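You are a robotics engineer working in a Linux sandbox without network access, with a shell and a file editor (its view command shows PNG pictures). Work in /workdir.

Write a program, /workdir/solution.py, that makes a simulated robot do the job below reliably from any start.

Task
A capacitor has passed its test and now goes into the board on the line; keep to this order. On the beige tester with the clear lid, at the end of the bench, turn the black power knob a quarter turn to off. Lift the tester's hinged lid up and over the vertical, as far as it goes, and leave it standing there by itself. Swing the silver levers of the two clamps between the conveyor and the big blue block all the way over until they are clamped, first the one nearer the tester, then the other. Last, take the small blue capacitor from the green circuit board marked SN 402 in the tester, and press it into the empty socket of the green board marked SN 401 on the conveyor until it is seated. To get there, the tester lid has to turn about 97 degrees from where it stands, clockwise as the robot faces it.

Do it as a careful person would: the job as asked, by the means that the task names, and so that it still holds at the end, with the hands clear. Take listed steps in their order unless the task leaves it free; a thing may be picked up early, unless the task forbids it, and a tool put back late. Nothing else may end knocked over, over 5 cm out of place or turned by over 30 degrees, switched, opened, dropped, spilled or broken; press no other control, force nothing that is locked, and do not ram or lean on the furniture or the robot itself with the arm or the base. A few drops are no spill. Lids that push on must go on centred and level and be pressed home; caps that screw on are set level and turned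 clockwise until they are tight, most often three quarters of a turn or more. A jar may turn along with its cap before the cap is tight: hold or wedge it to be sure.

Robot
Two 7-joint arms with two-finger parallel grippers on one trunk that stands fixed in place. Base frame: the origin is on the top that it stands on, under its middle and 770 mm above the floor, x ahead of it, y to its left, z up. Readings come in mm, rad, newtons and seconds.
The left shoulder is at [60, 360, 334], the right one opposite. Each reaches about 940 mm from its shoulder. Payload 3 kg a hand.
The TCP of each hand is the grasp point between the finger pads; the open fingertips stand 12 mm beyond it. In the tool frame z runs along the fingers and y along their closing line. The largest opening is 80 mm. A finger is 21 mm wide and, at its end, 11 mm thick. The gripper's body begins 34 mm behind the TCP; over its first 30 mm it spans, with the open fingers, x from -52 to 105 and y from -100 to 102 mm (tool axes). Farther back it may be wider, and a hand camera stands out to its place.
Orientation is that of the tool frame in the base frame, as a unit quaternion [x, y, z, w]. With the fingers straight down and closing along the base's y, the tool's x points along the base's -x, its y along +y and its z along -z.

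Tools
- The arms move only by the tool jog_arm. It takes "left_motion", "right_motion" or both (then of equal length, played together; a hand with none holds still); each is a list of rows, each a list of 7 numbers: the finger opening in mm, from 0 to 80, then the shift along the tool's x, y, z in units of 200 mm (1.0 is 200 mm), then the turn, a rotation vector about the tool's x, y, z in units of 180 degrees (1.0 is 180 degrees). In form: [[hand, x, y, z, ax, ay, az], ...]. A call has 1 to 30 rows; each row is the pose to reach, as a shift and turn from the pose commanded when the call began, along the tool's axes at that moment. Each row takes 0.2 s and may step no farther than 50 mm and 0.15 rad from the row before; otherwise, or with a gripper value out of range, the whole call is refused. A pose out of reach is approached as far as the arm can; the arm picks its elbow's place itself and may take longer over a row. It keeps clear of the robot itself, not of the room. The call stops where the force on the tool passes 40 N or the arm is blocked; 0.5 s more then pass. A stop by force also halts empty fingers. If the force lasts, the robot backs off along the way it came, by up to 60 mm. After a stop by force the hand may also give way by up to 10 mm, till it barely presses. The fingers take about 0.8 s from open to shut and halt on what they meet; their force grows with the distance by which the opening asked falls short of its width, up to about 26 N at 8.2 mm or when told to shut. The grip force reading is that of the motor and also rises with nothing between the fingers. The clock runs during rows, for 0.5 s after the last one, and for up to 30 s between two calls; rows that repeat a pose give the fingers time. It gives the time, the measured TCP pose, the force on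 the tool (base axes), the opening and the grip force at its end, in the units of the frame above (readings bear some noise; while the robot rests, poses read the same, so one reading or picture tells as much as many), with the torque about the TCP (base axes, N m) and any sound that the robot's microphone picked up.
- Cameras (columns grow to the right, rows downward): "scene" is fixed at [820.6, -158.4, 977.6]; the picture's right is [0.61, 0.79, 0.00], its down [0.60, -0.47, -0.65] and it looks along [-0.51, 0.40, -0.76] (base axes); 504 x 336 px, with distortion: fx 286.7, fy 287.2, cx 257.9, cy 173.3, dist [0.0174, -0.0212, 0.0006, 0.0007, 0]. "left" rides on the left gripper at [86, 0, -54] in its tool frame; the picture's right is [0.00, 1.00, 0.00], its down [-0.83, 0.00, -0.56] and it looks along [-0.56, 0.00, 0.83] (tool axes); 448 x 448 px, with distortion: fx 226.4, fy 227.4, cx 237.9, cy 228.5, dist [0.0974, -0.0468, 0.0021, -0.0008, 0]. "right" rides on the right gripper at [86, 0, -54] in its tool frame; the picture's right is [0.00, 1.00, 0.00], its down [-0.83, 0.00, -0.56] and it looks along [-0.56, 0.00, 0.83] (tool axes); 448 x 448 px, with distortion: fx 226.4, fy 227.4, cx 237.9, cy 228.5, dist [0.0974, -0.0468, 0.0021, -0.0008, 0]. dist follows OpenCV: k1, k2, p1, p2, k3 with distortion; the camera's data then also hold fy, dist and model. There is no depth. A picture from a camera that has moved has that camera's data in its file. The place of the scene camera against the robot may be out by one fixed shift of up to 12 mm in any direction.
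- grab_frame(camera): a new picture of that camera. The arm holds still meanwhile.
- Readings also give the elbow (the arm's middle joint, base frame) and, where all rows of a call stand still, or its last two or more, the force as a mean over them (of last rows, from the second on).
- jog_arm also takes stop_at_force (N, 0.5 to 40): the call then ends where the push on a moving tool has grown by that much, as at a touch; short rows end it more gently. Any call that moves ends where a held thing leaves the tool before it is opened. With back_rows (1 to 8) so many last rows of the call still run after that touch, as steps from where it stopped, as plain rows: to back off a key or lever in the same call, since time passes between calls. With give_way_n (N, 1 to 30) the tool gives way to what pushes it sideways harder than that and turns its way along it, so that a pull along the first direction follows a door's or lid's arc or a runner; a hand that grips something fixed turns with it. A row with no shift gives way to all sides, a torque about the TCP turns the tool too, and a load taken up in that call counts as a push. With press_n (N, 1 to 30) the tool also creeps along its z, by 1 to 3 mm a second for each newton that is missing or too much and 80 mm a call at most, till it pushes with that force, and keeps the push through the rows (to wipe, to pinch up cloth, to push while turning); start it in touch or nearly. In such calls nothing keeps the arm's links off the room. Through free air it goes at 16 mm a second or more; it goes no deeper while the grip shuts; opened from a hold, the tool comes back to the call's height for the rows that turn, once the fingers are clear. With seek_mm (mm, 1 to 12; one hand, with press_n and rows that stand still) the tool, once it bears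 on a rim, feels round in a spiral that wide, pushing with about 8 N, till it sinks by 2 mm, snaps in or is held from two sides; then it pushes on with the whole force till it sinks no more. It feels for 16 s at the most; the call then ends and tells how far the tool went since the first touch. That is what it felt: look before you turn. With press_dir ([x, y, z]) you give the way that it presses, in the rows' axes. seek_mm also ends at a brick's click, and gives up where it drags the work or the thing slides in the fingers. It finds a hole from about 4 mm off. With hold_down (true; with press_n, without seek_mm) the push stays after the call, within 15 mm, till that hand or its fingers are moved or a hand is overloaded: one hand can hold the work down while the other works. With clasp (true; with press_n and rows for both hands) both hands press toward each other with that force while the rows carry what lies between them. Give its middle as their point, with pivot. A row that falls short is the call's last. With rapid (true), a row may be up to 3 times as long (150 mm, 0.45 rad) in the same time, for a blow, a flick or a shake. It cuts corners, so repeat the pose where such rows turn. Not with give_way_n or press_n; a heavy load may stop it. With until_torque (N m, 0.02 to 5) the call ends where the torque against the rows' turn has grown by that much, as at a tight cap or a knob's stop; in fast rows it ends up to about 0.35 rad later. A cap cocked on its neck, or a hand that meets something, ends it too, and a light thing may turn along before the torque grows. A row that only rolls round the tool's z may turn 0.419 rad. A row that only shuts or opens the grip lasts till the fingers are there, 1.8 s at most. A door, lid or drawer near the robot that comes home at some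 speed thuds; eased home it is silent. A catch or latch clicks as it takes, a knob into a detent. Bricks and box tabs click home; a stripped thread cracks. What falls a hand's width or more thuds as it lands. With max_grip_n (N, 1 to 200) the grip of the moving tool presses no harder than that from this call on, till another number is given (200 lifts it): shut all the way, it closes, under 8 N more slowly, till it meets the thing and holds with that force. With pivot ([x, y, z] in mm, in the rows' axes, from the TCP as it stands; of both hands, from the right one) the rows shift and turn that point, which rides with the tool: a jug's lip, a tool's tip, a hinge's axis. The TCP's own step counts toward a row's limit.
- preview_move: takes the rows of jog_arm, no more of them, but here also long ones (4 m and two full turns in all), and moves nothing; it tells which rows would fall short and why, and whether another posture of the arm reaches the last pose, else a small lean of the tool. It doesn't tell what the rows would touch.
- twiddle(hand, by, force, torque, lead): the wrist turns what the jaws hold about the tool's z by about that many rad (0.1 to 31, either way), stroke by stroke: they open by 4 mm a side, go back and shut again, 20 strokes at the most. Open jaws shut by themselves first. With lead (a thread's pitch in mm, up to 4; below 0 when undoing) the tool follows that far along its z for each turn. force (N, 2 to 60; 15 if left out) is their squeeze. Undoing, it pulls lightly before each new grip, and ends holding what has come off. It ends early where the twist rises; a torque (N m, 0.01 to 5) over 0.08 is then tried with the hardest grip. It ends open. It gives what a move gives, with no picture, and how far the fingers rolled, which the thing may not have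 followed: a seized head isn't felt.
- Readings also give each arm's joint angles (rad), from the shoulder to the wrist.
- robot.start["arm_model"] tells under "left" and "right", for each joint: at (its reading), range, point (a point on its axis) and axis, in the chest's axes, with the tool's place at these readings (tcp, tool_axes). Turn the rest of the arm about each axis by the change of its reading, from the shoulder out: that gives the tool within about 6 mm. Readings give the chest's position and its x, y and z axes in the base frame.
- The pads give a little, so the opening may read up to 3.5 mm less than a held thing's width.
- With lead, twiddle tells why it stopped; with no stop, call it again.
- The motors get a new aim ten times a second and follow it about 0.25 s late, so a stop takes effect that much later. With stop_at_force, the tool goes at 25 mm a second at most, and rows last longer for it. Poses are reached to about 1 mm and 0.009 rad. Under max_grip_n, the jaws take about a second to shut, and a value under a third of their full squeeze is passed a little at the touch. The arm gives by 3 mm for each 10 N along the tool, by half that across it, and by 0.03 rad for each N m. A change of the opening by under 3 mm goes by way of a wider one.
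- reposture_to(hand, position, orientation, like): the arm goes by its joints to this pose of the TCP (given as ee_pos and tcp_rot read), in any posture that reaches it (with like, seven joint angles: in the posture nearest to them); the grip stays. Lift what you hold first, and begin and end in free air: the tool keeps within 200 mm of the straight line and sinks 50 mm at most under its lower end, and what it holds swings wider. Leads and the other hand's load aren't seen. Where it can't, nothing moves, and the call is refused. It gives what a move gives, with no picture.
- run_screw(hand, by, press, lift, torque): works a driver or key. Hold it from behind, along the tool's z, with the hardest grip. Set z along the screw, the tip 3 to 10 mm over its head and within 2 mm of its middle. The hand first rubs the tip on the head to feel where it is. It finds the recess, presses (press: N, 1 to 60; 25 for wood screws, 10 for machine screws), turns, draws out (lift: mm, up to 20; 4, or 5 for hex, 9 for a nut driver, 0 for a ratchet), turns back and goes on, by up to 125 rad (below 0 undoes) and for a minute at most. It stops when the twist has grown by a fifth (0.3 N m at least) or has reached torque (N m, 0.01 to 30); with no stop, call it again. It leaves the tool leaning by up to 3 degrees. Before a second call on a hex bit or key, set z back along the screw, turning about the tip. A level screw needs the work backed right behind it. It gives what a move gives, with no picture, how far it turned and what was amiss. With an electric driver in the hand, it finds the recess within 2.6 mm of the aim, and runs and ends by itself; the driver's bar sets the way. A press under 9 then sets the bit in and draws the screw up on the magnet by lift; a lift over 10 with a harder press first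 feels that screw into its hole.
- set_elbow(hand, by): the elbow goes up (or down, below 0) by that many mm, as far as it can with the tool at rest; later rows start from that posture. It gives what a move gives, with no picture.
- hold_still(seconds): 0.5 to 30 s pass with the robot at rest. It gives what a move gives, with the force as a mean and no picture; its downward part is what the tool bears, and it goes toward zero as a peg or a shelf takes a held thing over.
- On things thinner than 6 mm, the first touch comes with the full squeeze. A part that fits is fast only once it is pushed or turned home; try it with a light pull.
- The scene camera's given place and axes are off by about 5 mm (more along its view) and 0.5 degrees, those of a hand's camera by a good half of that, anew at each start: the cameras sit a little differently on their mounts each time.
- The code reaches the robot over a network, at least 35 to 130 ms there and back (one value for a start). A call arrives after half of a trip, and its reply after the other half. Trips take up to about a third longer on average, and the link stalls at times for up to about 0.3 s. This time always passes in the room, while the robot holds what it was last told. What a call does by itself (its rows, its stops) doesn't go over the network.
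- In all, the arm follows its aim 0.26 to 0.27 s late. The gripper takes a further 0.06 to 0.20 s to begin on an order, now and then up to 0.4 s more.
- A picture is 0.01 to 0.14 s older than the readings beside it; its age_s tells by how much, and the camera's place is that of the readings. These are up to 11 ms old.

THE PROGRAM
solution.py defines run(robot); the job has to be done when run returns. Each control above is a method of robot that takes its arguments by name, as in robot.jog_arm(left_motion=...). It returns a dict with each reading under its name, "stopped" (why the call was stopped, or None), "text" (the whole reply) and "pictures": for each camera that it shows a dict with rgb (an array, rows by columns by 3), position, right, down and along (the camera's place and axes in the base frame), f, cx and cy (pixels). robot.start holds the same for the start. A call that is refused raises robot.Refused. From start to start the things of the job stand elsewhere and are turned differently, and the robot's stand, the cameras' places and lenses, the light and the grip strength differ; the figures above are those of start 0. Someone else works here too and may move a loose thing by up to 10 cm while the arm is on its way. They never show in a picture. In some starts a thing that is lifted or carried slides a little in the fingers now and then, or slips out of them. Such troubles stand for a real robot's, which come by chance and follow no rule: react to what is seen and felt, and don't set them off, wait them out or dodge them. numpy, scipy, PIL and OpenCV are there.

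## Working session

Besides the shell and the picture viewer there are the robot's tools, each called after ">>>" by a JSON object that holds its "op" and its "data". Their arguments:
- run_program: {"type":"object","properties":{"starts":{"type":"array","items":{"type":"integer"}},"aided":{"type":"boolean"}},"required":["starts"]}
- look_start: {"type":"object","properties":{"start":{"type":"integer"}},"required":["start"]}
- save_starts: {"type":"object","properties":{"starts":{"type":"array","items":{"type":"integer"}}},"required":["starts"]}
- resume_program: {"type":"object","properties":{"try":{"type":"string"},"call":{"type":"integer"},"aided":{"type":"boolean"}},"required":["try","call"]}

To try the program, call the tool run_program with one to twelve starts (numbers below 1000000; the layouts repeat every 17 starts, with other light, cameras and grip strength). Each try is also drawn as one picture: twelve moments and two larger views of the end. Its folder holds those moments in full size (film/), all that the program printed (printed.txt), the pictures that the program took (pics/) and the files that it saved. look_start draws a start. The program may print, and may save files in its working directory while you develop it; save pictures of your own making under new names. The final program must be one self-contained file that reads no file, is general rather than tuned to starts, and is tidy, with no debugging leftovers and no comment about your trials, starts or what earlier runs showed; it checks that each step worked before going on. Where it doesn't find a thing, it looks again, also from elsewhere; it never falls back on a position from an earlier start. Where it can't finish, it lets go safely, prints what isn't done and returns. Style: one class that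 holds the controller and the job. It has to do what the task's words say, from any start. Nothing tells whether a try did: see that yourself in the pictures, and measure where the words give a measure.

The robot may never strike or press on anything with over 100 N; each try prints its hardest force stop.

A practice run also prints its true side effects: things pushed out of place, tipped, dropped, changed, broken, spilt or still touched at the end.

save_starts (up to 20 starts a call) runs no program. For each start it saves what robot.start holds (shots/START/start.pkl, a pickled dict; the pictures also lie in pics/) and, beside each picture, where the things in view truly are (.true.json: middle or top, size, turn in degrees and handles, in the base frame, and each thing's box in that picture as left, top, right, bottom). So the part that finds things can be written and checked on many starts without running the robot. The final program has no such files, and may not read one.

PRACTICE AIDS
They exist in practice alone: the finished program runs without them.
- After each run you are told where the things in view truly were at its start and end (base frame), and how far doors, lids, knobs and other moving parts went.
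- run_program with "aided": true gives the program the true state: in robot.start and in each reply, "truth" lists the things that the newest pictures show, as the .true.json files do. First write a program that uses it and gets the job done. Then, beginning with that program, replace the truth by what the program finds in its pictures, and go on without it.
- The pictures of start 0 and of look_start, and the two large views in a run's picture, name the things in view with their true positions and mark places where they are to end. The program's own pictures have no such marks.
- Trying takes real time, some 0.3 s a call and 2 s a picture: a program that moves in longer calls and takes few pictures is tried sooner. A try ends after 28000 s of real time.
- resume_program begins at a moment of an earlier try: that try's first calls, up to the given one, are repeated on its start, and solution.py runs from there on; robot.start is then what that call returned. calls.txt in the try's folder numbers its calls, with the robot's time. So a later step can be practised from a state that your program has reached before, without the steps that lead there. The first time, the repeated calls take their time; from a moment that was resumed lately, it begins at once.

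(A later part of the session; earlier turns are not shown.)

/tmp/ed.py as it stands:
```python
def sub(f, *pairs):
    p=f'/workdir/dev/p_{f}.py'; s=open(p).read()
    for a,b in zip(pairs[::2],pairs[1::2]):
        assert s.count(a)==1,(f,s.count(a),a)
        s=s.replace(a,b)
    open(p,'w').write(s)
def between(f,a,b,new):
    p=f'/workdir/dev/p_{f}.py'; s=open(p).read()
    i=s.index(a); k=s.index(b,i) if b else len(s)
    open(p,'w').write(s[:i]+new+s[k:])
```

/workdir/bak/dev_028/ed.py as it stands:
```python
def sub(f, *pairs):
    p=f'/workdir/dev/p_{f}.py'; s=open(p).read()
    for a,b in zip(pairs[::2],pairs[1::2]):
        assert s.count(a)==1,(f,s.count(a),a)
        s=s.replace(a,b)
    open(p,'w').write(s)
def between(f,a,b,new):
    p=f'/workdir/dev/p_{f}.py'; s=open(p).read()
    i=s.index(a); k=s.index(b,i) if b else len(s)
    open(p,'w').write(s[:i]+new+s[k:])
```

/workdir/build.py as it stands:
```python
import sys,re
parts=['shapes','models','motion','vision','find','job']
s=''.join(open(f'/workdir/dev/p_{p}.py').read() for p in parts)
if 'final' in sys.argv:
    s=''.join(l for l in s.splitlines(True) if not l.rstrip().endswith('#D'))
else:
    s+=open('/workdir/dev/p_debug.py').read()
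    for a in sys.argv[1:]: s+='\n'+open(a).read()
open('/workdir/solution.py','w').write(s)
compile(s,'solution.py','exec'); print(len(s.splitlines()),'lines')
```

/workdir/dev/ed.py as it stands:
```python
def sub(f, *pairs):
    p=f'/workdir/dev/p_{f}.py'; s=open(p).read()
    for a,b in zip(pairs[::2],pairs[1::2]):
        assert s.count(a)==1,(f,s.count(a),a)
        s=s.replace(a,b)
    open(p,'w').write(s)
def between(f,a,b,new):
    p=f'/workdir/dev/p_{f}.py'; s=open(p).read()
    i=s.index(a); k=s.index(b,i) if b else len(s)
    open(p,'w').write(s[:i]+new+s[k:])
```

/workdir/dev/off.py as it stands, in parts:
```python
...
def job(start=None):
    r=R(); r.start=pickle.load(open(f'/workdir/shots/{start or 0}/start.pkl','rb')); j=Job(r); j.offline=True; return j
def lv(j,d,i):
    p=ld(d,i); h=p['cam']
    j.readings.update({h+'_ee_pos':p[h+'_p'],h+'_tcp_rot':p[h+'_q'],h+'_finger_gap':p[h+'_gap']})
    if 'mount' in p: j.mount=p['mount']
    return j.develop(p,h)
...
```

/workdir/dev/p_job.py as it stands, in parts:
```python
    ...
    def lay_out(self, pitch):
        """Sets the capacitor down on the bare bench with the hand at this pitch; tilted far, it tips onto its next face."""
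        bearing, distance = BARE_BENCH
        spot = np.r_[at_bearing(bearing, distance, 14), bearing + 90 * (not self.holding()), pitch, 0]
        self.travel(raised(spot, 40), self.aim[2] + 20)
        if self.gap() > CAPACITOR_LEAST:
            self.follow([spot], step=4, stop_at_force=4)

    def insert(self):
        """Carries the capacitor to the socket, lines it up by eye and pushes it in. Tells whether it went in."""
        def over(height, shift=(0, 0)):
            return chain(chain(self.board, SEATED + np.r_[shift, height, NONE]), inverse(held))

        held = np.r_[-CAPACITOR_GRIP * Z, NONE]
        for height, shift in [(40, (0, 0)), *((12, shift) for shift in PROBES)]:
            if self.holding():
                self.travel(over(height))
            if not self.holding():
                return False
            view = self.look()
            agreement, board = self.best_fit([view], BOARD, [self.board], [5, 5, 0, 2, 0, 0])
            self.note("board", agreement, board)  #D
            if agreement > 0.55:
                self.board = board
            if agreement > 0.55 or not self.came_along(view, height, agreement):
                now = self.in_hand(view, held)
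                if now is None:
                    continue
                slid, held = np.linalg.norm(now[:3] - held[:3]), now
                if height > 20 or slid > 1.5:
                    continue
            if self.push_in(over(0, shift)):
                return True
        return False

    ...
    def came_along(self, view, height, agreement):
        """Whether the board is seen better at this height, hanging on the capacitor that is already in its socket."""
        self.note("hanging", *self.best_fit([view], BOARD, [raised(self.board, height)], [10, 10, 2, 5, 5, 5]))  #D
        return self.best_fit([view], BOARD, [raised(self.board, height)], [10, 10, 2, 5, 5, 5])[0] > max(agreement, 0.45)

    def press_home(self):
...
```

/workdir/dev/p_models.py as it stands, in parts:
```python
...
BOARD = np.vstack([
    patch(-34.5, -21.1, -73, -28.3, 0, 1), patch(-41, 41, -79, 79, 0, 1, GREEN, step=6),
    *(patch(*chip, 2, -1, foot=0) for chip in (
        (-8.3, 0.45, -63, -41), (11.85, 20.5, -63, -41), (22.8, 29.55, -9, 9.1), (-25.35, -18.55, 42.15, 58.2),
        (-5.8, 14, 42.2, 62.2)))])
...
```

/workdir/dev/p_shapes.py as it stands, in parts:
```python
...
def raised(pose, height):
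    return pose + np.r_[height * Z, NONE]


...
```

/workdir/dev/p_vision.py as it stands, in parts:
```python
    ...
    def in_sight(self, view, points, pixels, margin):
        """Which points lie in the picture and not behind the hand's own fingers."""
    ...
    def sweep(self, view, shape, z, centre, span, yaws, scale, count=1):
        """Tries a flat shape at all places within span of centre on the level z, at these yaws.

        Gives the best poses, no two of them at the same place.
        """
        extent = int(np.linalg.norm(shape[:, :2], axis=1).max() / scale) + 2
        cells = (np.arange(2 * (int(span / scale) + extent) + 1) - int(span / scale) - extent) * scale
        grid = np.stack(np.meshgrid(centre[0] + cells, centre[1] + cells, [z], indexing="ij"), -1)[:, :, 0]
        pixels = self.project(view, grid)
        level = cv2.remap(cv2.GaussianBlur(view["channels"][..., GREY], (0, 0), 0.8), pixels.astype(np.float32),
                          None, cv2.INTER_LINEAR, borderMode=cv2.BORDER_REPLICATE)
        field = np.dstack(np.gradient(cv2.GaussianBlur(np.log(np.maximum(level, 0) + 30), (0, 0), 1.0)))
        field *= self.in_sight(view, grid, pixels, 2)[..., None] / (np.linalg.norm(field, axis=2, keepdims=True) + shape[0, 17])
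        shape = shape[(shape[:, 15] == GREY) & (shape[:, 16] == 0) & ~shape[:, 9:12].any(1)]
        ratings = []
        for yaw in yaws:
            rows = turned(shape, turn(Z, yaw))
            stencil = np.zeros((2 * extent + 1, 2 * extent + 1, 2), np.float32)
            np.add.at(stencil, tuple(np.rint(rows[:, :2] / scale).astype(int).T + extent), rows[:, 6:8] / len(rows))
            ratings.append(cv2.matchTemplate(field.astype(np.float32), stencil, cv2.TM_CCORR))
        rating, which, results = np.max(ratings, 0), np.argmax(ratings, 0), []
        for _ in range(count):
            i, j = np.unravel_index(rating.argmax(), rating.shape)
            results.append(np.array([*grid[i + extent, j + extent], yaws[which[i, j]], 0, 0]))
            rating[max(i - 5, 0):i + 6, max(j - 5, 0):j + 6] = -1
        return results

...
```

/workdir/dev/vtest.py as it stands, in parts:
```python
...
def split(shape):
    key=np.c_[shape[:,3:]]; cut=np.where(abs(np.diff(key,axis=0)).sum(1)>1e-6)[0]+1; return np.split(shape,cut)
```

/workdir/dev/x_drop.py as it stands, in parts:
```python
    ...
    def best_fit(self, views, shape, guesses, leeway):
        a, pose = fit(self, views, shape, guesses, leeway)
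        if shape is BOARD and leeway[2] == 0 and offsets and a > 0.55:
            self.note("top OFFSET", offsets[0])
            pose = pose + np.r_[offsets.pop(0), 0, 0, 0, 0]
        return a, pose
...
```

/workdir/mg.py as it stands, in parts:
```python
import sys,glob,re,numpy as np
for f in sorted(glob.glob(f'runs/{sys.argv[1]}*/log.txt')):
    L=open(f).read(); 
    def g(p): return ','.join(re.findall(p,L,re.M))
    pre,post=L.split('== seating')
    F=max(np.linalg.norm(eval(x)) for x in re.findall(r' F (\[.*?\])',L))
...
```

```bash
cd /workdir && cat > /tmp/e.py <<'E'
exec(open('/workdir/dev/ed.py').read())
sub('job', '''            agreement, board = self.best_fit([view], BOARD, [self.board], [5, 5, 0, 2, 0, 0])
''', '''            moved = self.sweep(view, BOARD, self.board[2], self.board, 110, self.board[3] + np.arange(-32, 33, 4), 2)
            agreement, board = self.best_fit([view], BOARD, [self.board, *moved], [5, 5, 0, 2, 0, 0])
''',
'''"""Sets the capacitor down on the bare bench with the hand at this pitch; tilted far, it tips onto its next face."""''',
'''"""Sets the capacitor down on the bare bench with the hand at this pitch; tilted far, it tips over."""''',
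'''        return self.best_fit([view], BOARD, [raised(self.board, height)], [10, 10, 2, 5, 5, 5])[0] > max(agreement, 0.45)
''','''        hanging, _ = self.best_fit([view], BOARD, [raised(self.board, height)], [10, 10, 2, 5, 5, 5])
        return hanging > max(agreement, 0.45)
''')
sub('vision','''        field *= self.in_sight(view, grid, pixels, 2)[..., None] / (np.linalg.norm(field, axis=2, keepdims=True) + shape[0, 17])
''','''        field *= (self.in_sight(view, grid, pixels, 2) / (np.linalg.norm(field, axis=2) + shape[0, 17]))[..., None]
''')
E
python3 /tmp/e.py; python3 build.py; cat > /tmp/t.py <<'E'
exec(open('/workdir/dev/off.py').read())
import re,time
j=job()
for d in sorted(glob.glob('/workdir/runs/028_*')):
    s=open(d+'/log.txt').read(); B=np.array(re.findall(r'^BOARD \[([^\]]*)\]',s,re.M)[-1].split(),float)
    t=s[s.index('== seating'):]
    out=[]
    for k,a in re.findall(r'^shot (\d+)\nboard ([\d.]+)',t,re.M):
        view=lv(j,d,int(k))
        for off in ([0,0,0],[20,-60,10]):
            G=B+[off[0],off[1],0,off[2],0,0]; t0=time.process_time()
            moved=j.sweep(view,BOARD,G[2],G,110,G[3]+np.arange(-32,33,4),2)
            ag,b=j.best_fit([view],BOARD,[G,*moved],[5,5,0,2,0,0])
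            out.append(f"{a}->{ag:.2f} {(b-B)[[0,1,3]].round(1)}")
    print(d[-7:],' | '.join(out),f"{time.process_time()-t0:.1f}s")
E
python3 /tmp/t.py
```

```text
995 linesTraceback (most recent call last):
  File "/tmp/t.py", line 9, in <module>
    view=lv(j,d,int(k))
  File "<string>", line 8, in lv
  File "/workdir/dev/cam.py", line 38, in ld
    def ld(d,i): return pickle.load(open(f'/workdir/runs/{d}/shot{i:02d}.pkl','rb'))
                                    ~~~~^^^^^^^^^^^^^^^^^^^^^^^^^^^^^^^^^^^^^^^^^^^
FileNotFoundError: [Errno 2] No such file or directory: '/workdir/runs//workdir/runs/028_start41/shot22.pkl'
```

```bash
cd /workdir && sed -i "s/view=lv(j,d,int(k))/view=lv(j,d.split('\/')[-1],int(k))/" /tmp/t.py && python3 /tmp/t.py
```

```text
start41 0.82->0.83 [ 0.1 -0.1 -0.1] | 0.82->0.83 [ 0.1 -0.1 -0.1] | 0.64->0.67 [ 0.4 -0.1 -0. ] | 0.64->0.67 [ 0.4 -0.1 -0. ] 0.4s
start42 0.8->0.82 [ 0.1 -0.1 -0.1] | 0.8->0.82 [ 0.1 -0.1 -0.1] | 0.65->0.65 [0.3 0.4 0.1] | 0.65->0.62 [0.3 0.4 0. ] 0.4s
start43 0.78->0.78 [-0.  -0.1 -0.1] | 0.78->0.78 [-0.  -0.1 -0.1] | 0.67->0.68 [ 0.2  0.2 -0. ] | 0.67->0.68 [ 0.2  0.2 -0. ] 0.4s
start44 0.81->0.81 [ 0.  -0.2 -0.1] | 0.81->0.81 [ 0.  -0.2 -0.1] | 0.69->0.70 [-0.1  0.   0. ] | 0.69->0.70 [-0.1  0.  -0. ] 0.4s
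start45 0.77->0.77 [ 0.  -0.5 -0.1] | 0.77->0.77 [ 0.  -0.4 -0.1] | 0.76->0.76 [ 0.2 -0.2 -0.1] | 0.76->0.76 [ 0.3 -0.1 -0.2] | 0.76->0.76 [-0.2 -0.4 -0. ] | 0.76->0.76 [-0.2 -0.4 -0. ] 0.4s
start46 0.8->0.82 [ 0.3 -0.1 -0.1] | 0.8->0.82 [ 0.3 -0.1 -0.1] | 0.67->0.68 [0.1 0.2 0.2] | 0.67->0.68 [0.1 0.2 0.2] 0.5s
start47 0.79->0.79 [ 0.3 -0.1 -0.1] | 0.79->0.79 [ 0.3 -0.1 -0.1] | 0.66->0.66 [ 0.1 -0.1 -0.1] | 0.66->0.66 [ 0.2 -0.1 -0.1] 0.4s
start48 0.81->0.81 [ 0.3 -0.3 -0. ] | 0.81->0.81 [ 0.3 -0.3 -0.1] | 0.67->0.67 [ 0.2 -0.2  0.2] | 0.67->0.67 [ 0.1 -0.1  0.2] 0.4s
start49 0.82->0.82 [ 0.  -0.3  0. ] | 0.82->0.82 [ 0.  -0.2  0. ] | 0.61->0.64 [ 0.3  0.1 -0.1] | 0.61->0.62 [ 0.3  0.1 -0.1] 0.3s
start50 0.85->0.85 [ 0.1 -0.3 -0.1] | 0.85->0.83 [ 0.1 -0.3 -0.2] | 0.6->0.60 [ 0.1  0.2 -0. ] | 0.6->0.59 [ 0.1  0.3 -0.1] 0.5s
```

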